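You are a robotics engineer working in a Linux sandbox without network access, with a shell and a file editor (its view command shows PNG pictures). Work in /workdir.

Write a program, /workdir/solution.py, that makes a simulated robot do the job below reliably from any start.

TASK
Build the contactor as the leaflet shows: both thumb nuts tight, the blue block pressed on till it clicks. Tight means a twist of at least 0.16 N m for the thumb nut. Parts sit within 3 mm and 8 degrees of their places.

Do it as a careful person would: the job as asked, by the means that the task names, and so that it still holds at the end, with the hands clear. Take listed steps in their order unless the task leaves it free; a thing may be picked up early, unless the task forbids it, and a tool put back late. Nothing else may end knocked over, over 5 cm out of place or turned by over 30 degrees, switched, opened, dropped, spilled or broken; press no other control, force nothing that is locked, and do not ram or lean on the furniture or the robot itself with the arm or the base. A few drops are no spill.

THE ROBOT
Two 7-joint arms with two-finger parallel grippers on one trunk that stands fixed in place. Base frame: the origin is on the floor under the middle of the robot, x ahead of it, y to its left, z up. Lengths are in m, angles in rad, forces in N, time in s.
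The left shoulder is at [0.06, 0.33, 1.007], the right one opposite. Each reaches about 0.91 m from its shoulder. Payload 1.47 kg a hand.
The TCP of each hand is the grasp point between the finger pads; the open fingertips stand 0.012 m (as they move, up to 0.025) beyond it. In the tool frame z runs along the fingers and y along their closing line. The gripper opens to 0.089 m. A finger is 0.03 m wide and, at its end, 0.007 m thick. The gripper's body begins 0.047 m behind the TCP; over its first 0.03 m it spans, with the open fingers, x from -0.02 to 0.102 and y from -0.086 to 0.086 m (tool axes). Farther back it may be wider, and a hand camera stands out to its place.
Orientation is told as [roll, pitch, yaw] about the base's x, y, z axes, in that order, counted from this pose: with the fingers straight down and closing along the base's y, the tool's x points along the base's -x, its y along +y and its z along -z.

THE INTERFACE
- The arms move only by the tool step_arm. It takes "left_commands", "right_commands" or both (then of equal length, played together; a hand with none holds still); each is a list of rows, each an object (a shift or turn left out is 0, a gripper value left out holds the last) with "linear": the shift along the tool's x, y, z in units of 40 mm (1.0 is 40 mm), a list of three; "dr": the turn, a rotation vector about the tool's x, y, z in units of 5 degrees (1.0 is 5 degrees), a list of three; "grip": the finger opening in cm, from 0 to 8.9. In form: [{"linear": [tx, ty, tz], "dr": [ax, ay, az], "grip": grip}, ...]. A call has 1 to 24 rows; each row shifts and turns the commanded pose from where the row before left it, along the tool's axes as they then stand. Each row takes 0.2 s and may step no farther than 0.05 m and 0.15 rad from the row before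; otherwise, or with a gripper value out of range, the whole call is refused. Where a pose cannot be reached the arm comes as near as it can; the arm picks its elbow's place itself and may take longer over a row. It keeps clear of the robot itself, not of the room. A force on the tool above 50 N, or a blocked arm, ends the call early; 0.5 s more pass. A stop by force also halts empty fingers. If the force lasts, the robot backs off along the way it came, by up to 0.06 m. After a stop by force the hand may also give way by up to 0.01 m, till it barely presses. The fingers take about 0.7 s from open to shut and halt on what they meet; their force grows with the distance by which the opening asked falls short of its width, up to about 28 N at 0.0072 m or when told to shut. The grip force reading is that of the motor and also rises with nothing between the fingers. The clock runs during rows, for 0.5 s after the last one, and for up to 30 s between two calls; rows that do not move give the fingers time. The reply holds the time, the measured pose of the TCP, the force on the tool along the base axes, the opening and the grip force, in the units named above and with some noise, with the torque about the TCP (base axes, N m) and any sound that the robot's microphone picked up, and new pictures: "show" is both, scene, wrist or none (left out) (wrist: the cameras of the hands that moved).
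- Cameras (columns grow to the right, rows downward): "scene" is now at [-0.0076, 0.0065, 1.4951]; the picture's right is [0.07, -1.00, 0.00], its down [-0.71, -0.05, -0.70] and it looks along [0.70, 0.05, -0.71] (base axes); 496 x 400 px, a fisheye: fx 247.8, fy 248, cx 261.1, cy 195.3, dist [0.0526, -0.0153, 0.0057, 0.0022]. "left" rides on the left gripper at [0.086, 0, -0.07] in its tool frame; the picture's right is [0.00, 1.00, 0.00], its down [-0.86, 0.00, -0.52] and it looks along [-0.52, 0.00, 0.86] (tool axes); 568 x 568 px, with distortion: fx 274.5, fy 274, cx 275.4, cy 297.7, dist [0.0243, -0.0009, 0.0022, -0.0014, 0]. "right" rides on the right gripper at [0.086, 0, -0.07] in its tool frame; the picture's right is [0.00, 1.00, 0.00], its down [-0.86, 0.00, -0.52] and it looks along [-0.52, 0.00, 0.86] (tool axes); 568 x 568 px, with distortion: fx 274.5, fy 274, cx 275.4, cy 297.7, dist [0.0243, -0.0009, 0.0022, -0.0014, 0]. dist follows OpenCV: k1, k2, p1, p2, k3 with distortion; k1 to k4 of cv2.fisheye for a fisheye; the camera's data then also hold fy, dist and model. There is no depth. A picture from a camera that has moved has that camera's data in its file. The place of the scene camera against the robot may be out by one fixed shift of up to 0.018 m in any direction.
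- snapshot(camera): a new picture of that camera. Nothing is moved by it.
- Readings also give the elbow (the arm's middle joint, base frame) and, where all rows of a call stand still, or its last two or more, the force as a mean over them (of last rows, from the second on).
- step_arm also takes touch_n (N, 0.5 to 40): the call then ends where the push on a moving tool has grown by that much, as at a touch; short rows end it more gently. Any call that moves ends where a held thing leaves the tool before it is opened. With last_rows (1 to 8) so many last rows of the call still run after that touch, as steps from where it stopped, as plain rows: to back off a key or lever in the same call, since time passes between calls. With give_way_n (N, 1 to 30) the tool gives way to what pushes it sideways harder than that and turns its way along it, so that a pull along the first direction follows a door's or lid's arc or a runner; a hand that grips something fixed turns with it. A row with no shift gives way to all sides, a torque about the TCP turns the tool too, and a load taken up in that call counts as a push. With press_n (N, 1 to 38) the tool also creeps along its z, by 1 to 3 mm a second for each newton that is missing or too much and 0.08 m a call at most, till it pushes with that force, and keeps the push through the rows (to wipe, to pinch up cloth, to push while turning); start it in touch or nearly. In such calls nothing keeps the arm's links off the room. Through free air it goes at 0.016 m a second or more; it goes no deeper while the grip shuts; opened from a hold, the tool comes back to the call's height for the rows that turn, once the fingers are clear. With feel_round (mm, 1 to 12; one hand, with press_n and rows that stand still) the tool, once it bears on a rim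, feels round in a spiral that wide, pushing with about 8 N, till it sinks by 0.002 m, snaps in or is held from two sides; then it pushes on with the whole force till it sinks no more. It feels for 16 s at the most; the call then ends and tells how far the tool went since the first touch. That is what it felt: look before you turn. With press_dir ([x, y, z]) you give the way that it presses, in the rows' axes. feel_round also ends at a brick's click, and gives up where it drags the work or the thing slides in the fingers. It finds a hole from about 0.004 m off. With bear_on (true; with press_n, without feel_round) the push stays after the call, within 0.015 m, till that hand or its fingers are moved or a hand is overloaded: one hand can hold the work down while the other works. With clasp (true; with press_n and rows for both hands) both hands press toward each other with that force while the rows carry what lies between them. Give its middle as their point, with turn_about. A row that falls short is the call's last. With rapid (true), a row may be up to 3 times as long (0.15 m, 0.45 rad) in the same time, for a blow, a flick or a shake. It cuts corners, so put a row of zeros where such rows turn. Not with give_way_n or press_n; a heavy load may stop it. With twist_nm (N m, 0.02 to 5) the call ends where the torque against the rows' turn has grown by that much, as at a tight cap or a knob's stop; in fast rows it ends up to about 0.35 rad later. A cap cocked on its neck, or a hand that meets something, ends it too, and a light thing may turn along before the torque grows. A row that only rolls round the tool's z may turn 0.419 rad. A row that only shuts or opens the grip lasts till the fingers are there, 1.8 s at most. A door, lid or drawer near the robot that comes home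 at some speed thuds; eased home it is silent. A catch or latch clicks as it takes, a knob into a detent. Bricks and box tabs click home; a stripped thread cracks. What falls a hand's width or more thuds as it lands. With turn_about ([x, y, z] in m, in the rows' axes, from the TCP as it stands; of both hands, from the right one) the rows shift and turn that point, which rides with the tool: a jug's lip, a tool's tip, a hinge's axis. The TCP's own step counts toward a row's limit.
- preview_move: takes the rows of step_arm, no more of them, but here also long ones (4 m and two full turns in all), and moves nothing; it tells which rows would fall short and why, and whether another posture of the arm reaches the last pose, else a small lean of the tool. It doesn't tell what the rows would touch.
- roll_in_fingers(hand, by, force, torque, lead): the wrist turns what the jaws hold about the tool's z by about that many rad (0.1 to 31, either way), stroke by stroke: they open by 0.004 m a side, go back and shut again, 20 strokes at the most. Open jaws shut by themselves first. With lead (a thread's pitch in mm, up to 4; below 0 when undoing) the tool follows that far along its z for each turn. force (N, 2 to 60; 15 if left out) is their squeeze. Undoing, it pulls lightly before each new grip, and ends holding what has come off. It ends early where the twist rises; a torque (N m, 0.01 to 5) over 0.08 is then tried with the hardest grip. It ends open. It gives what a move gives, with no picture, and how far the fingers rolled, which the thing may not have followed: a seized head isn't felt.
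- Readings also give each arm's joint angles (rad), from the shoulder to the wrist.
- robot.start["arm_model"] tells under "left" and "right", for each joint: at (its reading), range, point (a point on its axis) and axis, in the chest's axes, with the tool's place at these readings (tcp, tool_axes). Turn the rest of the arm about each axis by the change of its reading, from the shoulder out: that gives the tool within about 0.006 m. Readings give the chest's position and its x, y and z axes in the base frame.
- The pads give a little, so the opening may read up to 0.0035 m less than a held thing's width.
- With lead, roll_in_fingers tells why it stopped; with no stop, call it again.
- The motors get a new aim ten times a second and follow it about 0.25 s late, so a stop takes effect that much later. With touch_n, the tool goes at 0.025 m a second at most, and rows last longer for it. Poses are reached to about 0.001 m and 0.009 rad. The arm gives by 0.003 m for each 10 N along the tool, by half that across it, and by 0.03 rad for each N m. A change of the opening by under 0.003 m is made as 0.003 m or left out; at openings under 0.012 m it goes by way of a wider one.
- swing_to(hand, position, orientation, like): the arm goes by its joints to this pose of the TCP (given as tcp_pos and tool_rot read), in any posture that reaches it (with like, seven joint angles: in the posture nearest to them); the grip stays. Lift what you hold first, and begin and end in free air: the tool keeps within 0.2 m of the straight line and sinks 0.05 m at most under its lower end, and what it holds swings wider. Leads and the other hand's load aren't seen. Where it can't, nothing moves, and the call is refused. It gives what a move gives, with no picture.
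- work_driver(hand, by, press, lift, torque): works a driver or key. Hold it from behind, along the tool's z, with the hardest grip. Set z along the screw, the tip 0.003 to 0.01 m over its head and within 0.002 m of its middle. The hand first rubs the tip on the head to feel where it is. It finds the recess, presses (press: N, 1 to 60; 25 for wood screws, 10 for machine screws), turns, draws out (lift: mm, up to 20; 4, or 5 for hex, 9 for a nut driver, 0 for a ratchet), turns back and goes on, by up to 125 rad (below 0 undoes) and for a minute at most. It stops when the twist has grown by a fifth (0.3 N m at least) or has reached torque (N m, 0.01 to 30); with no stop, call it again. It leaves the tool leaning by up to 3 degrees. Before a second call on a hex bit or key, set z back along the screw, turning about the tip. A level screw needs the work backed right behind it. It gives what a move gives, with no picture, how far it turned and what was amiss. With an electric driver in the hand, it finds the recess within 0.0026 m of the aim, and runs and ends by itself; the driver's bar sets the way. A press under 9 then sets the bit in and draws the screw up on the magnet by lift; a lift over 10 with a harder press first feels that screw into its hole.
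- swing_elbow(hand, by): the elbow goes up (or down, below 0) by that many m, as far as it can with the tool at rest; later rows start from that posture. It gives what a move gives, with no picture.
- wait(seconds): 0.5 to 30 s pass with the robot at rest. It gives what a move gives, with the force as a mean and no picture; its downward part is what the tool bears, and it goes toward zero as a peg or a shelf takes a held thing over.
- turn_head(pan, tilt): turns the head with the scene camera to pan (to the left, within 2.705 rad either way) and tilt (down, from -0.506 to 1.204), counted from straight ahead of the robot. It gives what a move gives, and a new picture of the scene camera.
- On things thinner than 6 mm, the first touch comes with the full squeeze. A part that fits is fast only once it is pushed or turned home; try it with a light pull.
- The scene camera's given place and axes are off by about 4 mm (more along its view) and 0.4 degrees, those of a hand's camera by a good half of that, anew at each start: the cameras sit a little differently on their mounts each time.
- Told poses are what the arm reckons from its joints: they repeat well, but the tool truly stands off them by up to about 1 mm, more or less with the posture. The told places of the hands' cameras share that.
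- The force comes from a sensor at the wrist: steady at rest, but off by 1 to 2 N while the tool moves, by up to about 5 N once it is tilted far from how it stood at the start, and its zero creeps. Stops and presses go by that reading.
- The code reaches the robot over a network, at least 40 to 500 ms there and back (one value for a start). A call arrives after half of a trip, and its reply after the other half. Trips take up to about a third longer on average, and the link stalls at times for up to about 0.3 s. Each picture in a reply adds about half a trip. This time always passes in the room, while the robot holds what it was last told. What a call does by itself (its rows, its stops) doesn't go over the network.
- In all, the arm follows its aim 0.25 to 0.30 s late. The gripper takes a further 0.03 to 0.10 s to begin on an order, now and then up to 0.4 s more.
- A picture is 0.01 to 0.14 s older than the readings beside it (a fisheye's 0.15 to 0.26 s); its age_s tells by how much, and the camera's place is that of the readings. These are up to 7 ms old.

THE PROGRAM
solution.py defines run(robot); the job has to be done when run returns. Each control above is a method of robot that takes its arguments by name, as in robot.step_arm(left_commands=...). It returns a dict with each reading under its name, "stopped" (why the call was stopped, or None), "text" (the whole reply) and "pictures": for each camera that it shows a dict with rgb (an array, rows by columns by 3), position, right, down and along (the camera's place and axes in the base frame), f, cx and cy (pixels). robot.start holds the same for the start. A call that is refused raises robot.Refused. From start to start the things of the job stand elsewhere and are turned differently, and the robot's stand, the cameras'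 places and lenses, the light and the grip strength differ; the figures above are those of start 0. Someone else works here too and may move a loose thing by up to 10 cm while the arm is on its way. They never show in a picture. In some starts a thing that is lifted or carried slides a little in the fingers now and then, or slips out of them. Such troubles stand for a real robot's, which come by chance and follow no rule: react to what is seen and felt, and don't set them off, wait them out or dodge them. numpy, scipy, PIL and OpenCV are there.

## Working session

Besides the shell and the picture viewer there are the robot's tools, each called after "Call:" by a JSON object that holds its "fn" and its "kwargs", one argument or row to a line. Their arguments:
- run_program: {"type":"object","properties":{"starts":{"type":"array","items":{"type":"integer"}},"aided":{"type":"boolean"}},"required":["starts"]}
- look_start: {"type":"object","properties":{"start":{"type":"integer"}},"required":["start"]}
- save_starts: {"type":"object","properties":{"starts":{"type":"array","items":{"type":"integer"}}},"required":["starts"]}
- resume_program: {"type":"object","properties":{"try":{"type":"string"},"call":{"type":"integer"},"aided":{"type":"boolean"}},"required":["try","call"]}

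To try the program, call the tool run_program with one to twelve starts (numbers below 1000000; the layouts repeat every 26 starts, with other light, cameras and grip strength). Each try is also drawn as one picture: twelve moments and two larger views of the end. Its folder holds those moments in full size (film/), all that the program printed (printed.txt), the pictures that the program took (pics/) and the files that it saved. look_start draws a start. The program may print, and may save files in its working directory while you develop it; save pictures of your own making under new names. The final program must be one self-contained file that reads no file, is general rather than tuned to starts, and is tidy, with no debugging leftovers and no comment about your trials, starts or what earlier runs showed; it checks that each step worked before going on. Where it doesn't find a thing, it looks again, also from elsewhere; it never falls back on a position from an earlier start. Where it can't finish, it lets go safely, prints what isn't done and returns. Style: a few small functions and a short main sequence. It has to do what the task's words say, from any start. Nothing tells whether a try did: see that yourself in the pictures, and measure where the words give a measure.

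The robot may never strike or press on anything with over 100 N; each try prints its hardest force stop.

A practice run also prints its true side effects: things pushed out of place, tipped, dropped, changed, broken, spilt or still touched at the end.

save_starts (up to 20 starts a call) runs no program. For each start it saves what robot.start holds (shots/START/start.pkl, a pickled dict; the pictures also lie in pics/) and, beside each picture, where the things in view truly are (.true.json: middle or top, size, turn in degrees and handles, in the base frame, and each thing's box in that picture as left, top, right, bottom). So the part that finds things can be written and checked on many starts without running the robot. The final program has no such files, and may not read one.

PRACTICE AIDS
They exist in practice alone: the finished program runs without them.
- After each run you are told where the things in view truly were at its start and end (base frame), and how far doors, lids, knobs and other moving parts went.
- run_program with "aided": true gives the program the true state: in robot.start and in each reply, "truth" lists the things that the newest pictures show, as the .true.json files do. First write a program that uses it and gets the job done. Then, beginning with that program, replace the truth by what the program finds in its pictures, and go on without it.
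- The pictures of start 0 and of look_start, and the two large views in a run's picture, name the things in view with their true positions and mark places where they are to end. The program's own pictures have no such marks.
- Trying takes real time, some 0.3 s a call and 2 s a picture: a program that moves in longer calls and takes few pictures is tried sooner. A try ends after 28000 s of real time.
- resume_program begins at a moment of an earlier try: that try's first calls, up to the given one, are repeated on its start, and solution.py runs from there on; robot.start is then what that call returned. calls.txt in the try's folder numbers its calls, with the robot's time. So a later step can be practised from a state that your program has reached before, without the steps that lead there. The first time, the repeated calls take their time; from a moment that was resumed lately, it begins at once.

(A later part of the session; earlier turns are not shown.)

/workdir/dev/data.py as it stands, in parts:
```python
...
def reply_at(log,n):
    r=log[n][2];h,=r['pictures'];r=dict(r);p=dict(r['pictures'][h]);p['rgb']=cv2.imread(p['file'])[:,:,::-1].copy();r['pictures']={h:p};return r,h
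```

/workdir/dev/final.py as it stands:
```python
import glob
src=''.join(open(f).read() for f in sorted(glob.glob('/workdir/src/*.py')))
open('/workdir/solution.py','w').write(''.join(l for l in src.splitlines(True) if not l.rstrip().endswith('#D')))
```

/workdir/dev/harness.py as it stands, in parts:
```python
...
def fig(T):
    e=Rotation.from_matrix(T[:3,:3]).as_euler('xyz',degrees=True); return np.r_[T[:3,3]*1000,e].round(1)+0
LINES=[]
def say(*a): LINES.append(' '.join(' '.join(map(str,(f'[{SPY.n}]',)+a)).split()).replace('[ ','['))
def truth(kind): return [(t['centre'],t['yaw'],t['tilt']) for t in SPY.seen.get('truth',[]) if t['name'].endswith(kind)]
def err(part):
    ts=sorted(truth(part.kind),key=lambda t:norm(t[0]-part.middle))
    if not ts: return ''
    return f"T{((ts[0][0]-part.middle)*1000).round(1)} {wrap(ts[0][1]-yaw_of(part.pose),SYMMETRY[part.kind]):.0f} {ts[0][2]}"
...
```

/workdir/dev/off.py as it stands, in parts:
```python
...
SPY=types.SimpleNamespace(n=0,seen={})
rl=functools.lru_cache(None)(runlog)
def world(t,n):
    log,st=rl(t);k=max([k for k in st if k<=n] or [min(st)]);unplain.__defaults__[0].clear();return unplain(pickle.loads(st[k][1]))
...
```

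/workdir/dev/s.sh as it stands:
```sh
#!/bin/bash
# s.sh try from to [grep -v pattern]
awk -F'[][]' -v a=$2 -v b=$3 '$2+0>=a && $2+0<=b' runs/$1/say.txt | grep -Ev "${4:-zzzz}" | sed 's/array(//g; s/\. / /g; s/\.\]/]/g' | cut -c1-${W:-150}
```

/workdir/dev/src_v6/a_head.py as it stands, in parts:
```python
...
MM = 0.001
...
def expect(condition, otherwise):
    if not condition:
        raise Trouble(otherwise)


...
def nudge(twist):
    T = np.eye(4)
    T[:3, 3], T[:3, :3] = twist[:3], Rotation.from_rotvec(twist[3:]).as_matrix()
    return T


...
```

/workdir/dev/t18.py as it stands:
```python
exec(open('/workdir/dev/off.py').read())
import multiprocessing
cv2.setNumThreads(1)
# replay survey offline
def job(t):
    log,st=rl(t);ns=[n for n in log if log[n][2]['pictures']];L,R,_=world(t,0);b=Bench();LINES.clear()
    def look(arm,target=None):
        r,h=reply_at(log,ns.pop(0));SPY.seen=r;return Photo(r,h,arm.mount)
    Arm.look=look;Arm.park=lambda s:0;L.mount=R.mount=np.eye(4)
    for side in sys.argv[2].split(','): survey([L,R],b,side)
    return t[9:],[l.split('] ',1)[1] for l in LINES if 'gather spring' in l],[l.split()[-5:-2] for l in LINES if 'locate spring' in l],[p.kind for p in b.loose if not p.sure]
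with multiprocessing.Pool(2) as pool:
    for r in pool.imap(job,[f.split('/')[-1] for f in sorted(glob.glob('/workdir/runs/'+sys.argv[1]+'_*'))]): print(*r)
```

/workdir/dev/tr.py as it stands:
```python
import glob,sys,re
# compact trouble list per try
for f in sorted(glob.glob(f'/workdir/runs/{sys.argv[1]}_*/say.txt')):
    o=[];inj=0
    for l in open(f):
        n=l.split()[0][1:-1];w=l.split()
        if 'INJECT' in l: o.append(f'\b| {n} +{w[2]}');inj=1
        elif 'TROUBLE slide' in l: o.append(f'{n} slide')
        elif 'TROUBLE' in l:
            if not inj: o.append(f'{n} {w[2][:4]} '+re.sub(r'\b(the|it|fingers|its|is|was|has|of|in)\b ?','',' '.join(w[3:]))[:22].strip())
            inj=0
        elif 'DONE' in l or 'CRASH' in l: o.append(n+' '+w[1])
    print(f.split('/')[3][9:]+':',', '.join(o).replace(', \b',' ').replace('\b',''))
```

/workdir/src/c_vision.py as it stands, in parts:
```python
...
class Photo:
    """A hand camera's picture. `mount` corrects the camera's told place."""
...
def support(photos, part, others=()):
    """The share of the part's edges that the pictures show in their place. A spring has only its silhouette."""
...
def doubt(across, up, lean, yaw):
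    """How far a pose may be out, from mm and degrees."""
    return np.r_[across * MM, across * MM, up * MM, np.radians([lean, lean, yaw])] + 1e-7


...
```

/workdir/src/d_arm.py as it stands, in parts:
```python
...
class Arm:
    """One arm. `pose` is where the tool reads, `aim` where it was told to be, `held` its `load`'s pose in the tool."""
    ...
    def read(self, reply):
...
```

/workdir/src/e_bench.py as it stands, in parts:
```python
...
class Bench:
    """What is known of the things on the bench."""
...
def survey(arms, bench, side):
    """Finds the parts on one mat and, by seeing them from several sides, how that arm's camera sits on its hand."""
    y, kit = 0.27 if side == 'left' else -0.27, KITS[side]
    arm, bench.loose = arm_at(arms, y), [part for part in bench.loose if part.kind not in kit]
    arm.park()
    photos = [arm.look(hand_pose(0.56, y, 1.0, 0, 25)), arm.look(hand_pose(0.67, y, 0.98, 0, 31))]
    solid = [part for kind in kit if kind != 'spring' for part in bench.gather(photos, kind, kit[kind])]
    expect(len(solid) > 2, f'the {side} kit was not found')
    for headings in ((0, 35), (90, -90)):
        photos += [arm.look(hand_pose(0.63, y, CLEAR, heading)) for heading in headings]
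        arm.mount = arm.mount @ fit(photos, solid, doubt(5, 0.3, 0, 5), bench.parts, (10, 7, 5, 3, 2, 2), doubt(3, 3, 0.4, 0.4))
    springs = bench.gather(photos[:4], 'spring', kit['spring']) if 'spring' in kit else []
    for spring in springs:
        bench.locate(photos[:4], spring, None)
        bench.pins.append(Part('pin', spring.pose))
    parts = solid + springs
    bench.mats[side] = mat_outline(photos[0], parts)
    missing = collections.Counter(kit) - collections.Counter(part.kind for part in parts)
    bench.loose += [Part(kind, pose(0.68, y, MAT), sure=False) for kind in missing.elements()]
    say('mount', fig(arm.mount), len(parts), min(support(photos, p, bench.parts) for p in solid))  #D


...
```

Call:
{"fn": "run_program", "kwargs": {
  "starts": [232,233,234,235,236,237,238,239,240,226],
  "aided": true
}}

```text
start 232: the program ran to its end; ended at 2351 s after 935 calls; force stops 0; side effects: none; picture: runs/031_start232/film.png
truly, at the start (base frame, m): contactor base middle [0.76, -0.01, 0.804], turned -71.0 degrees; buffer pad middle [0.594, 0.195, 0.752], turned -88.0 degrees; magnet core middle [0.669, 0.198, 0.766], turned -88.0 degrees; contactor coil middle [0.604, 0.326, 0.76], turned -88.0 degrees; return spring middle [0.69, 0.304, 0.77], turned -88.0 degrees; armature carrier middle [0.753, 0.237, 0.774], turned -88.0 degrees; contactor housing middle [0.835, 0.3, 0.788], turned -88.0 degrees; copper terminal middle [0.594, -0.176, 0.754], turned 81.0 degrees; copper terminal middle [0.678, -0.19, 0.754], turned -99.0 degrees; contact bridge middle [0.749, -0.202, 0.752], turned -99.0 degrees; copper terminal middle [0.586, -0.226, 0.754], turned 81.0 degrees; copper terminal middle [0.67, -0.239, 0.754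], turned -99.0 degrees; contact bridge middle [0.74, -0.251, 0.752], turned -99.0 degrees; copper terminal middle [0.578, -0.275, 0.754], turned 81.0 degrees; copper terminal middle [0.662, -0.289, 0.754], turned -99.0 degrees; contact bridge middle [0.732, -0.3, 0.752], turned -99.0 degrees
truly, at the end (base frame, m): contactor base middle [0.616, 0.009, 0.804], turned -90.0 degrees; armature carrier middle [0.616, 0.008, 0.82], turned -90.0 degrees; contactor housing middle [0.616, 0.009, 0.786], turned -90.0 degrees; copper terminal middle [0.592, 0.043, 0.824], turned 90.0 degrees; copper terminal middle [0.641, 0.043, 0.824], turned -90.0 degrees; copper terminal middle [0.592, 0.009, 0.824], turned 90.0 degrees; arc cover middle [0.616, 0.009, 0.839], turned -90.0 degrees; auxiliary block middle [0.616, 0.009, 0.87], turned -90.0 degrees; kitting board middle [0.706, -0.306, 0.744], turned -99.0 degrees; kitting board middle [0.717, 0.265, 0.751], turned -88.0 degrees
[935] DONE

start 233: the program ran to its end; ended at 2760 s after 1368 calls; force stops 0; side effects: none; picture: runs/031_start233/film.png
truly, at the start (base frame, m): contactor base middle [0.79, -0.001, 0.804], turned -102.0 degrees; buffer pad middle [0.578, 0.193, 0.752], turned -88.0 degrees; magnet core middle [0.653, 0.195, 0.766], turned -88.0 degrees; contactor coil middle [0.589, 0.323, 0.76], turned -88.0 degrees; return spring middle [0.673, 0.351, 0.77], turned -88.0 degrees; return spring middle [0.674, 0.301, 0.77], turned -88.0 degrees; armature carrier middle [0.737, 0.232, 0.774], turned -88.0 degrees; contactor housing middle [0.82, 0.295, 0.788], turned -88.0 degrees; copper terminal middle [0.592, -0.157, 0.754], turned 87.0 degrees; copper terminal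 middle [0.676, -0.162, 0.754], turned -93.0 degrees; contact bridge middle [0.748, -0.166, 0.752], turned -93.0 degrees; copper terminal middle [0.589, -0.207, 0.754], turned 87.0 degrees; copper terminal middle [0.673, -0.212, 0.754], turned -93.0 degrees; contact bridge middle [0.745, -0.216, 0.752], turned -93.0 degrees; copper terminal middle [0.586, -0.257, 0.754], turned 87.0 degrees; copper terminal middle [0.671, -0.262, 0.754], turned -93.0 degrees
truly, at the end (base frame, m): contactor base middle [0.616, 0.006, 0.804], turned -90.0 degrees; armature carrier middle [0.617, 0.006, 0.82], turned -90.0 degrees; contactor housing middle [0.617, 0.006, 0.786], turned -90.0 degrees; copper terminal middle [0.593, 0.04, 0.824], turned 90.0 degrees; copper terminal middle [0.642, 0.04, 0.824], turned -90.0 degrees; copper terminal middle [0.593, 0.007, 0.824], turned 90.0 degrees; arc cover middle [0.617, 0.007, 0.839], turned 90.0 degrees; auxiliary block middle [0.617, 0.007, 0.87], turned -89.0 degrees; kitting board middle [0.701, 0.261, 0.751], turned -88.0 degrees; kitting board middle [0.717, -0.275, 0.744], turned -93.0 degrees
[1368] DONE

start 234: the program ran to its end; ended at 3087 s after 1200 calls; force stops 0; side effects: none; picture: runs/031_start234/film.png
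truly, at the start (base frame, m): contactor base middle [0.739, 0.01, 0.804], turned -92.0 degrees; buffer pad middle [0.599, 0.22, 0.752], turned -81.0 degrees; magnet core middle [0.673, 0.232, 0.766], turned -81.0 degrees; contactor coil middle [0.593, 0.35, 0.76], turned -81.0 degrees; return spring middle [0.673, 0.389, 0.77], turned -81.0 degrees; armature carrier middle [0.751, 0.281, 0.774], turned -81.0 degrees; contactor housing middle [0.825, 0.354, 0.788], turned -81.0 degrees; copper terminal middle [0.59, -0.225, 0.754], turned 97.0 degrees; copper terminal middle [0.674, -0.215, 0.754], turned -83.0 degrees; contact bridge middle [0.745, -0.207, 0.752], turned -83.0 degrees; copper terminal middle [0.596, -0.275, 0.754], turned 97.0 degrees; copper terminal middle [0.68, -0.265, 0.754], turned -83.0 degrees; contact bridge middle [0.751, -0.256, 0.752], turned -83.0 degrees; copper terminal middle [0.602, -0.325, 0.754], turned 97.0 degrees; copper terminal middle [0.686, -0.314, 0.754], turned -83.0 degrees; contact bridge middle [0.757, -0.306, 0.752], turned -83.0 degrees
truly, at the end (base frame, m): contactor base middle [0.615, 0.009, 0.804], turned -90.0 degrees; armature carrier middle [0.615, 0.008, 0.82], turned -90.0 degrees; contactor housing middle [0.615, 0.009, 0.786], turned 89.0 degrees; copper terminal middle [0.591, 0.043, 0.824], turned 89.0 degrees; arc cover middle [0.615, 0.009, 0.839], turned -90.0 degrees; thumb nut middle [0.614, -0.053, 0.861], turned 117.0 degrees; thumb nut middle [0.615, 0.071, 0.861], turned -95.0 degrees; auxiliary block middle [0.615, 0.009, 0.87], turned -91.0 degrees; kitting board middle [0.712, 0.304, 0.751], turned -81.0 degrees; kitting board middle [0.734, -0.319, 0.744], turned -83.0 degrees
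[1200] DONE

start 235: the program ran to its end; ended at 2304 s after 980 calls; force stops 0; side effects: none; picture: runs/031_start235/film.png
truly, at the start (base frame, m): contactor base middle [0.731, 0.033, 0.804], turned -54.0 degrees; buffer pad middle [0.578, 0.271, 0.752], turned -101.0 degrees; magnet core middle [0.652, 0.256, 0.766], turned -101.0 degrees; contactor coil middle [0.618, 0.395, 0.76], turned -101.0 degrees; return spring middle [0.707, 0.403, 0.77], turned -101.0 degrees; return spring middle [0.697, 0.354, 0.77], turned -101.0 degrees; armature carrier middle [0.742, 0.274, 0.774], turned -101.0 degrees; contactor housing middle [0.837, 0.316, 0.788], turned -101.0 degrees; copper terminal middle [0.576, -0.248, 0.754], turned 103.0 degrees; copper terminal middle [0.659, -0.229, 0.754], turned -77.0 degrees; contact bridge middle [0.729, -0.213, 0.752], turned -77.0 degrees; copper terminal middle [0.587, -0.297, 0.754], turned 103.0 degrees; copper terminal middle [0.67, -0.278, 0.754], turned -77.0 degrees; contact bridge middle [0.74, -0.262, 0.752], turned -77.0 degrees; copper terminal middle [0.598, -0.345, 0.754], turned 103.0 degrees; copper terminal middle [0.681, -0.327, 0.754], turned -77.0 degrees
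truly, at the end (base frame, m): contactor base middle [0.616, 0.01, 0.804], turned -90.0 degrees; armature carrier middle [0.616, 0.009, 0.82], turned -90.0 degrees; contactor housing middle [0.616, 0.01, 0.786], turned -90.0 degrees; copper terminal middle [0.592, 0.045, 0.824], turned 89.0 degrees; arc cover middle [0.616, 0.01, 0.839], turned 90.0 degrees; thumb nut middle [0.616, 0.072, 0.861], turned -85.0 degrees; thumb nut middle [0.616, -0.052, 0.861], turned -79.0 degrees; auxiliary block middle [0.616, 0.01, 0.87], turned -90.0 degrees; kitting board middle [0.714, 0.31, 0.751], turned -101.0 degrees; kitting board middle [0.729, -0.326, 0.744], turned -77.0 degrees
[980] DONE

start 236: the program ran to its end; ended at 807 s after 281 calls; force stops 0; side effects: none; picture: runs/031_start236/film.png
truly, at the start (base frame, m): contactor base middle [0.718, -0.009, 0.804], turned -63.0 degrees; buffer pad middle [0.611, 0.178, 0.752], turned -79.0 degrees; magnet core middle [0.685, 0.191, 0.766], turned -79.0 degrees; contactor coil middle [0.602, 0.308, 0.76], turned -79.0 degrees; return spring middle [0.681, 0.348, 0.77], turned -79.0 degrees; armature carrier middle [0.762, 0.241, 0.774], turned -79.0 degrees; contactor housing middle [0.835, 0.316, 0.788], turned -79.0 degrees; copper terminal middle [0.556, -0.175, 0.754], turned 93.0 degrees; copper terminal middle [0.64, -0.171, 0.754], turned -87.0 degrees; contact bridge middle [0.712, -0.167, 0.752], turned -87.0 degrees; copper terminal middle [0.558, -0.225, 0.754], turned 93.0 degrees; copper terminal middle [0.643, -0.221, 0.754], turned -87.0 degrees; contact bridge middle [0.714, -0.217, 0.752], turned -87.0 degrees; copper terminal middle [0.561, -0.275, 0.754], turned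 93.0 degrees; copper terminal middle [0.645, -0.271, 0.754], turned -87.0 degrees; contact bridge middle [0.717, -0.267, 0.752], turned -87.0 degrees
truly, at the end (base frame, m): contactor base middle [0.615, 0.007, 0.804], turned -90.0 degrees; buffer pad middle [0.62, 0.188, 0.752], turned -90.0 degrees; magnet core middle [0.685, 0.191, 0.766], turned -79.0 degrees; contactor coil middle [0.602, 0.308, 0.76], turned -79.0 degrees; armature carrier middle [0.762, 0.241, 0.774], turned -79.0 degrees; contactor housing middle [0.835, 0.316, 0.788], turned -79.0 degrees; copper terminal middle [0.556, -0.175, 0.754], turned 93.0 degrees; copper terminal middle [0.64, -0.171, 0.754], turned -87.0 degrees; contact bridge middle [0.712, -0.167, 0.752], turned -87.0 degrees; copper terminal middle [0.558, -0.225, 0.754], turned 93.0 degrees; copper terminal middle [0.643, -0.221, 0.754], turned -87.0 degrees; contact bridge middle [0.714, -0.217, 0.752], turned -87.0 degrees; copper terminal middle [0.561, -0.275, 0.754], turned 93.0 degrees; copper terminal middle [0.645, -0.271, 0.754], turned -87.0 degrees; contact bridge middle [0.717, -0.267, 0.752], turned -87.0 degrees; arc cover middle [0.812, -0.273, 0.769], turned -87.0 degrees
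[281] CRASH Trouble('it has turned in the fingers')

start 237: the program ran to its end; ended at 1214 s after 473 calls; force stops 0; side effects: none; picture: runs/031_start237/film.png
truly, at the start (base frame, m): contactor base middle [0.761, 0.0, 0.804], turned -92.0 degrees; buffer pad middle [0.584, 0.196, 0.752], turned -90.0 degrees; magnet core middle [0.659, 0.196, 0.766], turned -90.0 degrees; contactor coil middle [0.599, 0.326, 0.76], turned -90.0 degrees; return spring middle [0.684, 0.351, 0.77], turned -90.0 degrees; return spring middle [0.684, 0.301, 0.77], turned -90.0 degrees; armature carrier middle [0.744, 0.231, 0.774], turned -90.0 degrees; contactor housing middle [0.829, 0.292, 0.788], turned -90.0 degrees; copper terminal middle [0.574, -0.16, 0.754], turned 90.0 degrees; copper terminal middle [0.658, -0.16, 0.754], turned -90.0 degrees; contact bridge middle [0.73, -0.16, 0.752], turned -90.0 degrees; copper terminal middle [0.574, -0.21, 0.754], turned 90.0 degrees; copper terminal middle [0.658, -0.21, 0.754], turned -90.0 degrees; contact bridge middle [0.73, -0.21, 0.752], turned -90.0 degrees; copper terminal middle [0.574, -0.26, 0.754], turned 90.0 degrees; copper terminal middle [0.658, -0.26, 0.754], turned -90.0 degrees
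truly, at the end (base frame, m): contactor base middle [0.614, 0.006, 0.804], turned -90.0 degrees; magnet core middle [0.614, 0.007, 0.772], turned -90.0 degrees; contactor coil middle [0.614, 0.007, 0.777], turned -90.0 degrees; return spring middle [0.614, -0.056, 0.776], turned -92.0 degrees; return spring middle [0.614, 0.069, 0.776], turned -90.0 degrees; armature carrier middle [0.614, 0.006, 0.82], turned -90.0 degrees; contactor housing middle [0.762, 0.085, 0.774], turned -100.0 degrees; copper terminal middle [0.574, -0.16, 0.754], turned 90.0 degrees; copper terminal middle [0.658, -0.16, 0.754], turned -90.0 degrees; contact bridge middle [0.73, -0.16, 0.752], turned -90.0 degrees; copper terminal middle [0.574, -0.21, 0.754], turned 90.0 degrees; copper terminal middle [0.658, -0.21, 0.754], turned -90.0 degrees; contact bridge middle [0.73, -0.21, 0.752], turned -90.0 degrees; copper terminal middle [0.574, -0.26, 0.754], turned 90.0 degrees; copper terminal middle [0.658, -0.26, 0.754], turned -90.0 degrees; contact bridge middle [0.73, -0.26, 0.752], turned -90.0 degrees
[473] CRASH Trouble('the fingers cannot get at it')

start 238: the program ran to its end; ended at 2150 s after 998 calls; force stops 0; side effects: none; picture: runs/031_start238/film.png
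truly, at the start (base frame, m): contactor base middle [0.74, -0.011, 0.804], turned -75.0 degrees; buffer pad middle [0.583, 0.228, 0.752], turned -97.0 degrees; magnet core middle [0.657, 0.219, 0.766], turned -97.0 degrees; contactor coil middle [0.614, 0.355, 0.76], turned -97.0 degrees; return spring middle [0.702, 0.369, 0.77], turned -97.0 degrees; return spring middle [0.695, 0.32, 0.77], turned -97.0 degrees; armature carrier middle [0.746, 0.243, 0.774], turned -97.0 degrees; contactor housing middle [0.838, 0.291, 0.788], turned -97.0 degrees; copper terminal middle [0.568, -0.191, 0.754], turned 87.0 degrees; copper terminal middle [0.652, -0.196, 0.754], turned -93.0 degrees; contact bridge middle [0.724, -0.2, 0.752], turned -93.0 degrees; copper terminal middle [0.565, -0.241, 0.754], turned 87.0 degrees; copper terminal middle [0.649, -0.246, 0.754], turned -93.0 degrees; contact bridge middle [0.721, -0.25, 0.752], turned -93.0 degrees; copper terminal middle [0.562, -0.291, 0.754], turned 87.0 degrees; copper terminal middle [0.646, -0.296, 0.754], turned -93.0 degrees
truly, at the end (base frame, m): contactor base middle [0.615, 0.011, 0.804], turned -89.0 degrees; armature carrier middle [0.615, 0.011, 0.82], turned -89.0 degrees; contactor housing middle [0.615, 0.011, 0.786], turned -89.0 degrees; copper terminal middle [0.59, 0.045, 0.824], turned 91.0 degrees; copper terminal middle [0.639, 0.046, 0.824], turned -88.0 degrees; copper terminal middle [0.591, 0.011, 0.824], turned 91.0 degrees; arc cover middle [0.615, 0.01, 0.839], turned -89.0 degrees; auxiliary block middle [0.615, 0.01, 0.87], turned -89.0 degrees; kitting board middle [0.692, -0.309, 0.744], turned -93.0 degrees; kitting board middle [0.715, 0.277, 0.751], turned -97.0 degrees
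[998] DONE

start 239: the program ran to its end; ended at 2736 s after 1057 calls; force stops 0; side effects: none; picture: runs/031_start239/film.png
truly, at the start (base frame, m): contactor base middle [0.717, -0.002, 0.804], turned -84.0 degrees; buffer pad middle [0.627, 0.188, 0.752], turned -78.0 degrees; magnet core middle [0.701, 0.203, 0.766], turned -78.0 degrees; contactor coil middle [0.615, 0.318, 0.76], turned -78.0 degrees; return spring middle [0.703, 0.311, 0.77], turned -78.0 degrees; armature carrier middle [0.777, 0.255, 0.774], turned -78.0 degrees; contactor housing middle [0.847, 0.331, 0.788], turned -78.0 degrees; copper terminal middle [0.578, -0.19, 0.754], turned 90.0 degrees; copper terminal middle [0.662, -0.191, 0.754], turned -90.0 degrees; contact bridge middle [0.734, -0.191, 0.752], turned -90.0 degrees; copper terminal middle [0.577, -0.24, 0.754], turned 90.0 degrees; copper terminal middle [0.662, -0.241, 0.754], turned -90.0 degrees; contact bridge middle [0.733, -0.241, 0.752], turned -90.0 degrees; copper terminal middle [0.577, -0.29, 0.754], turned 90.0 degrees; copper terminal middle [0.661, -0.291, 0.754], turned -90.0 degrees; contact bridge middle [0.733, -0.291, 0.752], turned -90.0 degrees
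truly, at the end (base frame, m): contactor base middle [0.617, 0.006, 0.804], turned -90.0 degrees; armature carrier middle [0.617, 0.006, 0.82], turned -90.0 degrees; contactor housing middle [0.617, 0.006, 0.786], turned -90.0 degrees; copper terminal middle [0.593, 0.04, 0.824], turned 90.0 degrees; copper terminal middle [0.642, 0.041, 0.824], turned -90.0 degrees; copper terminal middle [0.592, 0.006, 0.824], turned 90.0 degrees; arc cover middle [0.617, 0.006, 0.839], turned -89.0 degrees; auxiliary block middle [0.617, 0.006, 0.87], turned -89.0 degrees; kitting board middle [0.708, -0.301, 0.744], turned -90.0 degrees; kitting board middle [0.736, 0.277, 0.751], turned -78.0 degrees
[1057] DONE

start 240: the program ran to its end; ended at 2735 s after 1463 calls; force stops 0; side effects: none; picture: runs/031_start240/film.png
truly, at the start (base frame, m): contactor base middle [0.761, -0.03, 0.804], turned -107.0 degrees; buffer pad middle [0.589, 0.278, 0.752], turned -104.0 degrees; magnet core middle [0.662, 0.26, 0.766], turned -104.0 degrees; contactor coil middle [0.635, 0.401, 0.76], turned -104.0 degrees; return spring middle [0.724, 0.404, 0.77], turned -104.0 degrees; armature carrier middle [0.753, 0.273, 0.774], turned -104.0 degrees; contactor housing middle [0.85, 0.311, 0.788], turned -104.0 degrees; copper terminal middle [0.584, -0.193, 0.754], turned 85.0 degrees; copper terminal middle [0.668, -0.201, 0.754], turned -95.0 degrees; contact bridge middle [0.739, -0.208, 0.752], turned -95.0 degrees; copper terminal middle [0.579, -0.243, 0.754], turned 85.0 degrees; copper terminal middle [0.663, -0.251, 0.754], turned -95.0 degrees; contact bridge middle [0.735, -0.258, 0.752], turned -95.0 degrees; copper terminal middle [0.575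, -0.293, 0.754], turned 85.0 degrees; copper terminal middle [0.659, -0.301, 0.754], turned -95.0 degrees; contact bridge middle [0.73, -0.307, 0.752], turned -95.0 degrees
truly, at the end (base frame, m): contactor base middle [0.616, 0.009, 0.804], turned -90.0 degrees; contactor housing middle [0.615, 0.008, 0.786], turned -90.0 degrees; arc cover middle [0.63, -0.021, 0.849], turned -87.0 degrees; thumb nut middle [0.64, -0.359, 0.755], turned -95.0 degrees; thumb nut middle [0.635, -0.419, 0.755], turned -95.0 degrees; auxiliary block middle [0.727, -0.397, 0.764], turned -95.0 degrees; kitting board middle [0.704, -0.315, 0.744], turned -95.0 degrees; kitting board middle [0.726, 0.311, 0.751], turned -104.0 degrees
[1463] CRASH Trouble('it was not found')

start 226: the program ran to its end; ended at 2167 s after 897 calls; force stops 0; side effects: none; picture: runs/031_start226/film.png
truly, at the start (base frame, m): contactor base middle [0.79, 0.004, 0.804], turned -66.0 degrees; buffer pad middle [0.623, 0.216, 0.752], turned -75.0 degrees; magnet core middle [0.695, 0.235, 0.766], turned -75.0 degrees; contactor coil middle [0.604, 0.346, 0.76], turned -75.0 degrees; return spring middle [0.68, 0.392, 0.77], turned -75.0 degrees; armature carrier middle [0.769, 0.291, 0.774], turned -75.0 degrees; contactor housing middle [0.836, 0.37, 0.788], turned -75.0 degrees; copper terminal middle [0.562, -0.215, 0.754], turned 92.0 degrees; copper terminal middle [0.646, -0.213, 0.754], turned -88.0 degrees; contact bridge middle [0.718, -0.211, 0.752], turned -88.0 degrees; copper terminal middle [0.563, -0.265, 0.754], turned 92.0 degrees; copper terminal middle [0.648, -0.263, 0.754], turned -88.0 degrees; contact bridge middle [0.719, -0.261, 0.752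], turned -88.0 degrees; copper terminal middle [0.564, -0.315, 0.754], turned 92.0 degrees; copper terminal middle [0.649, -0.313, 0.754], turned -88.0 degrees; contact bridge middle [0.721, -0.311, 0.752], turned -88.0 degrees
truly, at the end (base frame, m): contactor base middle [0.615, 0.01, 0.804], turned -91.0 degrees; armature carrier middle [0.615, 0.011, 0.82], turned -91.0 degrees; contactor housing middle [0.615, 0.01, 0.786], turned -91.0 degrees; copper terminal middle [0.591, 0.045, 0.824], turned 89.0 degrees; copper terminal middle [0.641, 0.044, 0.824], turned -90.0 degrees; copper terminal middle [0.591, 0.01, 0.824], turned 89.0 degrees; arc cover middle [0.615, 0.011, 0.839], turned 89.0 degrees; thumb nut middle [0.614, -0.052, 0.861], turned -98.0 degrees; auxiliary block middle [0.615, 0.011, 0.87], turned -91.0 degrees; kitting board middle [0.696, -0.321, 0.744], turned -88.0 degrees; kitting board middle [0.727, 0.311, 0.751], turned -75.0 degrees
[897] DONE
```

```bash
cd /workdir && python dev/final.py; python dev/tr.py 031 | cut -c1-600; W=190 dev/s.sh 031_start236 60 150 'peck'
```

```text
226: | 598 +cover, 689 cove did not get round, 766 slide, 897 DONE
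232: | 270 +housing, 553 slide, 792 nut did not come tight, 935 DONE
233: | 155 +coil | 561 +bridge, 838 cove does not go down onto | 913 +nut | 987 +nut, 1127 slide, 1251 nut does not go down onto, 1368 DONE
234: 130 slide, 294 hous no longer where | 347 +housing, 511 slide, 559 term slipped out, 713 brid slipped out, 778 brid slipped out, 995 slide, 1025 nut did not come tight, 1200 DONE
235: 157 slide, 218 spri slipped out, 510 slide | 658 +cover, 693 cove did not close on | 888 +nut, 980 DONE
236: 89 pad turned, 117 pad no longer where, 138 pad no longer where, 159 pad no longer where, 180 pad no longer where, 201 pad no longer where, 235 pad contactor no longer wh, 273 pad turned, 281 CRASH
237: 82 pad no longer where | 326 +housing, 362 hous did not close on, 381 hous cannot get at, 399 hous cannot get at, 417 hous cannot get at, 435 hous cannot get at, 453 hous cannot get at, 471 hous cannot get at, 473 CRASH
238: | 159 +coil | 593 +bridge | 786 +nut | 862 +nut, 977 slide, 998 DONE
239: | 138 +coil, 403 term slipped out, 480 term slipped out | 623 +bridge, 752 brid slipped out | 872 +nut, 956 nut slipped out, 1057 DONE
240: 151 slide, 446 term no longer where, 509 brid slipped out, 538 brid did not close on, 570 brid slipped out | 699 +cover, 813 cove not found, 921 cove not found, 1029 cove not found, 1137 cove not found, 1245 cove not found, 1353 cove not found, 1461 cove not found, 1463 CRASH
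[60] locate base [717.8 -9 740.7 0 0 -63.1] by [-0.2 0.1 -0.1 0 ] [0.8 0.78] [0.82 0.79 0.66 0.79 0.79] T[0.2 -0 -0.2] 0 0
[63] gripped 0.006 0.006 [26.91 11.97 -0.11]
[65] carry 8 20 -0.024
[73] locate base [614.4 7.1 740.5 0 0 -89.6] by [0.9 -0.6 0.5 0.4] [0.79 0.78] [0.82 0.49 0.79 0.41 0.79] T[0.6 -0.1 0 ] -0 0
[75] ===== pad t 213.9
[78] locate pad [609.4 180.4 748.6 0 0 -79 ] by [1.6 -4.9 0 0.1] [0.6] [0.28 0.1 0.29 0.21 0.6 ] T[1.6 -2.4 -0.1] 0 0
[82] locate pad [606.1 179.7 747.8 0 0 -79.4] by [0.1 -3.4 -0.7 -0.3] [1 0.99] [0.52 0.28 0.72 0.35 1 ] T[4.9 -1.7 0.7] 0 0
[85] gripped 0.0179 0.018 [100.42 0.17 0.4 ]
[87] carry 26 24 0.072
[89] slid [0.1 0.1 0 0 0 0 ] [0.43 0.37 0.06 0.04 0.04 0 0.02 0.02] 0.0179 T[-0.7 -2.5 1.1] -1 0
[89] TROUBLE pad it has turned in the fingers
[89] ===== trouble t 246.5
[90] carry 19 35 0.0
[104] locate base [616.7 11.1 740.5 0 0 -89.5] by [-4 2.3 0 0.1] [0.59 0.81 0.78] [0.57 0.73 0.35 0.6 0.21] T[-1.7 -4.1 0 ] -1 0
[104] locate base [616.9 11.4 740.5 0 0 -89.3] by [0.3 0.2 0 0.1] [0.74 0.77 0.8 ] [0.8 0.73 0.76 0.76 0.45] T[-1.9 -4.4 0 ] -1 0
[108] locate base [617.1 11.4 740.2 0 0 -89.5] by [-0.1 0.3 -0.3 -0.2] [0.78 0.83] [0.83 0.8 0.8 0.48 0.46] T[-2.1 -4.4 0.3] -1 0
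[108] locate pad [618.4 11.3 759.4 0 0 -89.4] by [0.2 1.3 13.2 0.1] [0.8 0.58] [0.72 0.35 0.45 0.33 0.64] T[1.6 175.7 -10.9] -1 0
[108] seated True 0.0 [0.2 1.3 13.2 0 0 0.1]
[114] search pad [0.62 0.19] 0.85 [622.5 192 748.6 0 0 90.6] T[-2.5 -5 -0.1] -1 0
[117] locate pad [620 190.1 748.6 0 0 -89.2] by [1.9 -2.6 0 0.2] [0.37] [0.31 0.13 0.28 0.27 0.37] T[0 -3.1 -0.1] -1 0
[117] TROUBLE pad it is no longer where it was
[117] ===== trouble t 334.3
[125] locate base [617.1 11.5 740.2 0 0 -89.3] by [-0.1 0 0 0.2] [0.8 0.79 0.83] [0.84 0.81 0.8 0.77 0.76] T[-2.1 -4.5 0.3] -1 0
[125] locate base [617.1 11.5 740.2 0 0 -89.3] by [0.3 0.1 0 0.2] [0.8 0.79 0.83] [0.84 0.78 0.81 0.79 0.75] T[-2.1 -4.5 0.3] -1 0
[129] locate base [617.1 11.4 740.3 0 0 -89.5] by [0.1 0 0.2 -0.2] [0.77 0.82] [0.82 0.8 0.8 0.42 0.64] T[-2.1 -4.4 0.2] -1 0
[129] locate pad [618.5 11.2 759.6 0 0 -89.3] by [0.1 1.3 13.3 0.1] [0.79 0.63] [0.74 0.16 0.16 0.48 0.73] T[1.5 175.8 -11.1] -1 0
[129] seated True 0.0 [0.1 1.3 13.3 0 0 0.1]
[135] search pad [0.62 0.19] 0.86 [622.6 192.1 748.1 0 0 90.7] T[-2.6 -5.1 0.4] -1 0
[138] locate pad [619.6 189.9 748.1 0 0 -89.4] by [2.2 -3 0 -0.1] [0.39] [0.3 0.09 0.27 0.27 0.39] T[0.4 -2.9 0.4] -1 0
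[138] TROUBLE pad it is no longer where it was
[138] ===== trouble t 394.1
[146] locate base [617.2 11.5 740.3 0 0 -89.3] by [-0.2 0 0 0.1] [0.85 0.8 0.8 ] [0.85 0.82 0.81 0.75 0.81] T[-2.2 -4.5 0.2] -1 0
[146] locate base [617.2 11.5 740.3 0 0 -89.4] by [0 0.1 0 0.1] [0.85 0.79 0.81] [0.85 0.82 0.82 0.75 0.81] T[-2.2 -4.5 0.2] -1 0
[150] locate base [617.1 11.4 740.1 0 0 -89.5] by [0.2 0 -0.2 -0.1] [0.79 0.82] [0.84 0.81 0.82 0.42 0.51] T[-2.1 -4.4 0.4] -1 0
[150] locate pad [618.4 11.3 759.1 0 0 -89.4] by [0.1 1.2 13 0.1] [0.78 0.62] [0.73 0.37 0.37 0.47 0.71] T[1.6 175.7 -10.6] -1 0
[150] seated True 0.0 [0.1 1.2 13 0 0 0.1]
```

```bash
cd /workdir && export OMP_NUM_THREADS=1 OPENBLAS_NUM_THREADS=1 && tail -3 solution.py | cut -c1-120; W=190 dev/s.sh 031_start236 0 58; cat dev/t18.py; grep -h mount runs/03[01]_*/say.txt runs/02[345]_*/say.txt | sed 's/\[[0-9]*\] mount //' | awk '{printf "%s | ", substr($0,1,44); if (NR%4==0) print ""}' | sed 's/\. / /g'
```

```text
    except Trouble as reason:
        left = (['base'] + [step.kind for step in STEPS])[len(bench.built):]
        print(f'Stopped at the {left[0]}: {reason}. Not fitted: {", ".join(left)}.')
[8] gather housing 1 [0.86 0.81]
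[8] gather carrier 1 [0.84 0.8 0.15]
[8] gather coil 1 [0.87 0.86]
[8] gather pad 1 [0.85 0.53]
[8] gather core 1 [0.82 0.75 0.26]
[24] gather spring 2 [0.74 0.73 0.72 0.71 0.69]
[24] locate spring [691.8 304 748 0 0 0 ] by [-1.8 0.8 0 0 ] [0.81 0.7 0.81 0.58] [0.76 0.72 0.72 0.73 0.73] T[-1.8 -5 0 ] 0 0
[24] locate spring [683.1 352.3 748 0 0 0 ] by [-1.1 -0.1 0 0 ] [0.8 0.81 0.83 0.73] [0.83 0.8 0.8 0.79 0.79] T[-2.1 -4.3 0 ] 0 0
[24] mount [-0.8 -1.6 -3.6 -0.3 0.2 0.2] 7 0.43227161358067906
[30] gather cover 1 [0.66 0.64 0.23]
[30] gather block 1 [0.74 0.67]
[30] gather bridge 3 [0.89 0.88 0.87 0.84 0.8 0.74]
[30] gather terminal 6 [0.77 0.73 0.73 0.73 0.72 0.71 0.71 0.69 0.69 0.69 0.68 0.66]
[30] gather nut 2 [0.85 0.78 0.7 0 ]
[46] mount [-1.8 -2.1 -1.1 0 0 0.1] 13 0.8743169398907104
[48] PLAN {'coil': 1, 'bridge': 0.4, 'nut': 1}
[48] ===== base t 131.2
[54] search base [0.74 -0.01] 0.75 [717.7 -9.2 740.7 0 0 116.8] T[0.3 0.2 -0.2] 0 0
[57] locate base [717.8 -9.3 740.7 0 0 -63.1] by [0.1 0.1 0 0 ] [0.8] [0.83 0.8 0.8 0.81 0.81] T[0.2 0.3 -0.2] 0 0
exec(open('/workdir/dev/off.py').read())
cv2.setNumThreads(1)
# replay survey offline
def job(t):
    log,st=rl(t);ns=[n for n in log if log[n][2]['pictures']];L,R,_=world(t,0);b=Bench();LINES.clear()
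    def look(arm,target=None):
        r,h=reply_at(log,ns.pop(0));SPY.seen=r;return Photo(r,h,arm.mount)
    Arm.look=look;Arm.park=lambda s:0;L.mount=R.mount=np.eye(4)
    for side in sys.argv[2].split(','): survey([L,R],b,side)
    return t[9:],[l.split('] ',1)[1] for l in LINES if 'gather spring' in l],[l.split()[-5:-2] for l in LINES if 'locate spring' in l],[p.kind for p in b.loose if not p.sure]
with multiprocessing.Pool(2) as pool:
    for r in pool.imap(job,[f.split('/')[-1] for f in sorted(glob.glob('/workdir/runs/'+sys.argv[1]+'_*'))]): print(*r)
[-0.9 -3.5 1.5 0.1 0.2 0 ] 7 0.846566523605 | [0.7 -0.1 -1.6 -0.1 -0.2 0.1] 13 0.857142857 | [0.8 -0.5 -0.1 -0.2 0.2 0 ] 7 0.85328836424 | [-0.7 -1.3 -1.6 0.2 0.2 -0.2] 13 0.861924686 | 
[0 -1.6 -2.3 0 0 -0.4] 7 0.79614325068870 | [0.3 -1.8 -0.3 -0.1 0.2 -0.1] 13 0.865734265 | [-1.8 -1.7 -0.5 0 0 0.3] 7 0.7881305637982 | [-1.5 -1.3 -2.9 0.1 0 -0.1] 13 0.9006211180 | 
[-0.9 1.6 -0.8 -0.3 -0.2 0.1] 7 0.8546866333 | [-0.5 -2.2 1.2 -0.2 -0.2 -0.1] 13 0.87438665 | [1 -1.9 1.2 -0.4 0.1 0.1] 7 0.8666666666666 | [-1.5 3.5 2.5 0 0.1 0 ] 13 0.8697972251867 | 
[0.1 0.1 -5.6 0.1 -0.1 0 ] 7 0.841854934601 | [2.9 -0.8 0.4 0.1 -0.1 -0.1] 13 0.8976148923 | [0.5 1.5 -4.1 0 0.1 -0.1] 7 0.8489025012761 | [-0.5 0.2 3.4 0 -0.1 -0.1] 13 0.90335648148 | 
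[2.1 2 -3.2 0 0.3 0 ] 7 0.809641532756489 | [1.8 2.4 -4.3 -0.1 -0.1 0 ] 13 0.8799489144 | [1.1 0.1 -1.9 -0.2 0 0 ] 7 0.8401360544217 | [1.8 0.4 1.9 -0.2 0 0.2] 13 0.8960770818995 | 
[-2 -0.3 -6.8 -0.1 0 0 ] 7 0.865200225606 | [-1.1 -0.2 0.1 -0.1 -0.1 -0.1] 13 0.91271347 | [-1.9 -0.7 4.3 -0.1 0.2 -0.5] 7 0.8308906426 | [-1 3.8 -6.6 -0.1 0.3 -0.1] 13 0.8948087431 | 
[0.4 0.3 -5.7 0.1 -0.2 0 ] 7 0.847279110590 | [3.1 -1 0.4 0 -0.1 0 ] 13 0.9052924791086 | [-0.1 -0.4 0 -0.2 0 0.1] 7 0.8658199889563 | [-0.6 3.8 0.4 -0.1 -0.1 0 ] 13 0.8978328173 | 
[1.1 -2.1 5.8 0 -0.2 -0.2] 7 0.867032967032 | [1.9 -1.7 4.4 -0.1 0 0 ] 13 0.882202304737 | [1 -1.3 -0.6 0.1 -0.2 0.1] 7 0.860035735556 | [2.9 -0.3 -0.1 -0.1 0 0.2] 13 0.88157894736 | 
[-0.5 -1.4 1.7 0.2 0.1 -0.1] 7 0.83630289532 | [-1.5 -2.5 1.3 0.1 -0.1 -0.1] 13 0.901856763 | [-0.8 -1.6 -3.6 -0.3 0.2 0.2] 7 0.4322716135 | [-1.8 -2.1 -1.1 0 0 0.1] 13 0.874316939890 | 
[-0.3 -1.6 0.4 -0.1 0.2 0.1] 7 0.85263157894 | [-0.9 -3.4 -1.1 -0.2 -0.1 0.1] 13 0.91490576 | [-1.1 -2.7 2.3 0 0.1 -0.6] 7 0.824970131421 | [-0.6 -0.5 -1.7 -0.1 0.2 -0.2] 13 0.84246575 | 
[-0.5 0.3 10 0.1 0.2 0.4] 7 0.4628857381150 | [-1.2 1.1 1.8 0 0.1 0 ] 13 0.8879310344827 | [-3.7 -0.6 4.8 -0.4 0.1 -0.2] 7 0.8466092572 | [-1.5 -1.5 3.6 -0.1 0.3 -0.2] 13 0.875432525 | 
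[-3.2 1.2 4.2 0 0.3 -0.1] 7 0.8558855885588 | [1.6 -0.6 -1.1 -0.2 0.1 0.1] 13 0.8887795275 | [1.5 -0.1 -2.6 -0.1 -0.1 0 ] 7 0.8427532176 | [-0.9 0.8 2 -0.2 0.3 0 ] 13 0.873941674506 | 
[0.5 -1.4 -1.5 -0.1 0 -0.1] 7 0.84475218658 | [-0.5 -0.2 -0.6 -0.2 0.1 0.1] 13 0.886227544 | [1.4 1.9 -2.3 -0.2 0 0.2] 7 0.8417184850197 | [-0.1 1.9 4.6 0.1 0 -0.1] 13 0.888407367280 | 
[-1 -2 -0.6 -0.1 0.2 -0.1] 7 0.81900726392 | [1.1 0.8 0 0 0.1 -0.1] 13 0.88421052631578 | [-1.9 -1.3 0.8 0 0.1 0.3] 7 0.8428258488499 | [3 -0.4 0 -0.4 0.2 0 ] 13 0.9053254437869 | 
[0.8 1.9 4.6 0.1 0 0.3] 7 0.874236874236874 | [-0.3 -0.4 0.5 0 -0.2 -0.1] 13 0.9031141868 | [-0.1 -2 -0.9 -0.5 -0.1 0 ] 7 0.8538111490 | [-2.5 -0.5 -0.6 0 -0.1 -0.2] 13 0.896832579 | 
[-1.4 1.2 1.8 0 -0.1 -0.2] 7 0.814837153196 | [-2.5 -2.8 0.9 -0.3 -0.1 -0.2] 13 0.90124153 | [0.2 -0.2 2.4 0 0 -0.1] 7 0.85062713797035 | [-1.5 2.4 -0.3 0.2 0 -0.5] 13 0.86075085324 | 
[-1.5 -1.7 -0.2 -0.2 0.2 0 ] 7 0.8656801365 | [0.3 -0.2 0.2 0 0.1 -0.1] 13 0.909090909090 | [-0.3 -1.5 -1.7 -0.2 0.2 -0.3] 7 0.862725450 | [-0.7 0.7 3.6 0 -0.1 0.1] 13 0.913018096906 | 
[-1 1.1 -0.1 0 0 0.1] 7 0.810441267868241 | [0.6 2 -6.8 0 0.1 -0.1] 13 0.9093655589123 | [0.4 1.2 -1 -0.2 0 0.1] 7 0.84589235127478 | [0.6 0 1.5 -0.3 -0.2 -0.2] 13 0.89791666666 | 
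[-1.8 -0.5 -0.6 0.1 0 0 ] 7 0.852625635234 | [-2.9 -1.3 1 -0.1 0 0 ] 13 0.917218543046 | [-2.3 -0.1 0.4 0.2 0.2 0.2] 7 0.823664560597 | [0 -0.5 -1.2 -0.2 0.2 -0.2] 13 0.8733695652 | 
[1.3 -0.5 1.4 -0.1 -0.2 0.2] 7 0.84740990990 | [-0.4 -0.1 0 -0.3 -0.2 0.2] 13 0.8844984802 | [-0.2 1 0.3 0 0.2 -0.3] 7 0.87107815173987 | [-1.6 1.3 2.2 0 -0.1 0 ] 13 0.895213454075 | 
[0.7 -1.5 1.1 0 0.1 0.1] 7 0.81863013698630 | [-0.3 -0.3 1.8 -0.2 0.1 -0.1] 13 0.892773892 | [-1.9 1.3 -1.3 -0.1 0.1 0 ] 7 0.84498834498 | [3 1 -3.3 0 -0.1 -0.3] 13 0.9328743545611 | 
[1.3 1.2 -2.4 0.3 -0.1 0.1] 7 0.845278725824 | [0.5 0.6 -2.5 0 0 -0.2] 13 0.8638867033831 | [0.9 2.5 -4.8 0.1 0.3 -0.1] 7 0.851585876720 | [-0.5 1.5 -4 0.1 -0.1 -0.2] 13 0.9071633237 | 
[0.9 1.1 5 0.1 0.3 -0.1] 7 0.81412854661262 | [-1.7 -0.4 -4.3 -0.2 0.3 0 ] 13 0.858585858 | [-1.8 -2.6 3.4 0 0 0 ] 7 0.84813596491228 | [1.7 0.5 -0.1 -0.1 0.1 -0.3] 13 0.8785648574 | 
[-2.4 0.1 -6.3 -0.4 0.4 0 ] 7 0.86075949367 | [2.7 1.9 2 -0.4 0.3 0 ] 13 0.9116607773851 | [-0.5 0.3 1.6 -0.2 -0.1 -0.4] 7 0.8523375142 | [-1.5 2.6 2.7 -0.1 0.1 -0.1] 13 0.8894878706 | 
[1.2 -0.4 -0.2 0 0.4 0.1] 7 0.8366627497062 | [-1.6 -0.4 4.4 -0.2 0.1 0.1] 13 0.8980716253 | [0.1 -0.6 -1 -0.1 0.2 0 ] 7 0.853968253968 | [1.3 -1.3 -2.2 0.2 0.1 -0.2] 13 0.8970976253 | 
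[1.3 -2.6 4 0.2 -0.2 0.2] 7 0.8691642651296 | [1.7 2 3.3 0.3 0.1 0.1] 13 0.89641943734015 | [-1.2 -2 -1.7 0 0.1 0 ] 7 0.8321249302844 | [1.5 0.6 -0.3 0 0.3 -0.1] 13 0.871835443037 | 
```

```bash
cd /workdir && export OMP_NUM_THREADS=1 OPENBLAS_NUM_THREADS=1 && cat > dev/t27.py <<'E'
exec(open('/workdir/dev/off.py').read())
import multiprocessing,os
cv2.setNumThreads(1)
# t27.py side size N tries... : survey replay with the told camera place put off by `size` mm from the calibrated one
side,size,N=sys.argv[1],float(sys.argv[2]),int(sys.argv[3])
if os.environ.get('RE'):
    plain_fit=fit
    def fit(photos,parts,spread,others=(),reaches=(6,4,3,2,2),*m):
        return plain_fit(photos,parts,spread,others,eval(os.environ['RE']) if m else reaches,*m)
def job(a):
    t,k=a;rng=np.random.default_rng(k+int(t[9:]))
    log,st=rl(t);ns=[n for n in log if side in log[n][2]['pictures']];L,R,_=world(t,0);b=Bench();LINES.clear()
    def look(arm,target=None):
        r,h=reply_at(log,ns.pop(0));SPY.seen=r;return Photo(r,h,arm.mount)
    Arm.look=look;Arm.park=lambda s:0;arm=L if side=='left' else R;was=arm.mount
    d=rng.normal(size=3);arm.mount=was@nudge([*d/norm(d)*size*MM,*np.radians(rng.normal(size=3)*.25)]) if size else np.eye(4)
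    try: survey([L,R],b,side)
    except Trouble as e: return f'{t[9:]}:TROUBLE({e})'
    s=float([l for l in LINES if 'mount' in l][-1].split()[-1])
    return f'{t[9:]}:{s:.2f}'+(f'{fig(arm.mount)}' if not size else f'/{norm((arm.mount-was)[:3,3])*1000:.1f}')
with multiprocessing.Pool(2) as pool: print(*pool.map(job,[(f.split('/')[-1],k) for g in sys.argv[4:] for f in sorted(glob.glob('/workdir/runs/'+g)) for k in range(N)],1))
E
time python dev/t27.py left 0 1 '031_start23[69]'; for r in "(20,14,10,7,5,3,2,2)" "(25,20,15,12,10,7,5,3,2,2)" "(14,14,10,10,7,5,3,2,2)"; do RE=$r python dev/t27.py left 0 1 '031_start23[69]'; done
```

```text
236:0.43[-0.8 -1.6 -3.6 -0.3  0.2  0.2] 239:0.46[-0.5  0.3 10.   0.1  0.2  0.4]
236:0.85[ 3.4  0.8 -2.9 -0.3  0.2  0.1] 239:0.84[ 0.   0.7 10.5  0.2  0.1  0.3]
236:0.85[ 3.4  0.8 -2.9 -0.3  0.2  0.1] 239:0.84[ 0.   0.7 10.5  0.2  0.1  0.3]
236:0.85[ 3.4  0.8 -2.9 -0.3  0.2  0.1] 239:0.84[ 0.   0.7 10.5  0.2  0.1  0.3]
real	0m16.983s
user	0m30.049s
sys	0m1.402s
```

```bash
cd /workdir && export OMP_NUM_THREADS=1 OPENBLAS_NUM_THREADS=1 && for r in "(10,7,5,3,2,2)" "(20,14,10,7,5,3,2,2)" "(30,25,20,15,12,10,7,5,3,2,2)"; do echo $r; RE=$r python dev/t27.py left 8 2 '031_start23[2-5]' '031_start23[78]' '030_start22[01]'; done
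```

```text
(10,7,5,3,2,2)
232:0.87/0.0 232:0.87/0.0 233:0.87/0.0 233:0.87/0.0 234:0.86/0.0 234:0.86/0.1 235:0.84/0.0 235:0.84/0.0 237:0.85/0.1 237:0.31/0.5 238:0.82/0.0 238:0.82/0.0 220:0.85/0.0 220:0.53/1.3 221:0.51/4.8 221:0.85/0.0
(20,14,10,7,5,3,2,2)
232:0.87/0.0 232:0.87/0.0 233:0.87/0.0 233:0.87/0.0 234:0.86/0.0 234:0.86/0.0 235:0.84/0.0 235:0.84/0.0 237:0.85/0.0 237:0.85/0.1 238:0.82/0.0 238:0.83/0.0 220:0.85/0.0 220:0.85/0.1 221:0.85/0.0 221:0.85/0.0
(30,25,20,15,12,10,7,5,3,2,2)
232:0.87/0.0 232:0.87/0.0 233:0.87/0.0 233:0.87/0.0 234:0.86/0.0 234:0.86/0.0 235:0.84/0.0 235:0.84/0.0 237:0.85/0.0 237:0.85/0.2 238:0.82/0.0 238:0.82/0.0 220:0.85/0.0 220:0.85/0.0 221:0.85/0.0 221:0.85/0.0
```

```bash
cd /workdir && export OMP_NUM_THREADS=1 OPENBLAS_NUM_THREADS=1 && python - <<'E'
from dev.sub import sub
sub('e_bench.py',"""        arm.mount = arm.mount @ fit(photos, solid, doubt(5, 0.3, 0, 5), bench.parts, (10, 7, 5, 3, 2, 2), doubt(3, 3, 0.4, 0.4))
""","""        arm.mount = arm.mount @ fit(photos, solid, doubt(5, 0.3, 0, 5), bench.parts, (25, 20, 15, 12, 10, 7, 5, 3, 2, 2),
                                    doubt(3, 3, 0.4, 0.4))
    say('supports', np.array([support(photos, part, bench.parts) for part in solid]))  #D
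    expect(np.median([support(photos, part, bench.parts) for part in solid]) > 0.7, 'its pictures do not agree')
""")
E
sed -i "s/    except Trouble as e: return f'{t\[9:\]}:TROUBLE({e})'/    except Trouble as e: return f'{t[9:]}:TROUBLE({e}) {LINES[-1]}'/" dev/t27.py
RE="(10,7,5,3,2,2)" python dev/t27.py left 0 1 '031_start23[69]'
timeout 250 python dev/t27.py left 12 2 '031_start23[2-5]' '031_start23[78]' '030_start22[01]'; timeout 300 python dev/t27.py right 10 1 '031_start*'
```

```text
236:TROUBLE(its pictures do not agree) [0] supports [0.78 0.43 0.69 0.73 0.56] 239:0.46[-0.5  0.3 10.   0.1  0.2  0.4]
232:0.87/0.0 232:0.87/0.0 233:0.87/0.0 233:0.87/0.0 234:0.86/0.0 234:0.86/0.0 235:0.84/0.0 235:0.84/0.0 237:0.85/0.0 237:0.85/0.1 238:0.82/0.0 238:0.82/0.0 220:0.85/0.0 220:0.85/0.0 221:0.85/0.0 221:0.85/0.0
226:0.90/0.0 232:0.90/0.0 233:0.88/0.0 234:0.88/0.0 235:0.90/0.0 236:0.87/0.0 237:0.92/0.0 238:0.84/0.0 239:0.89/0.0 240:0.87/0.0
```

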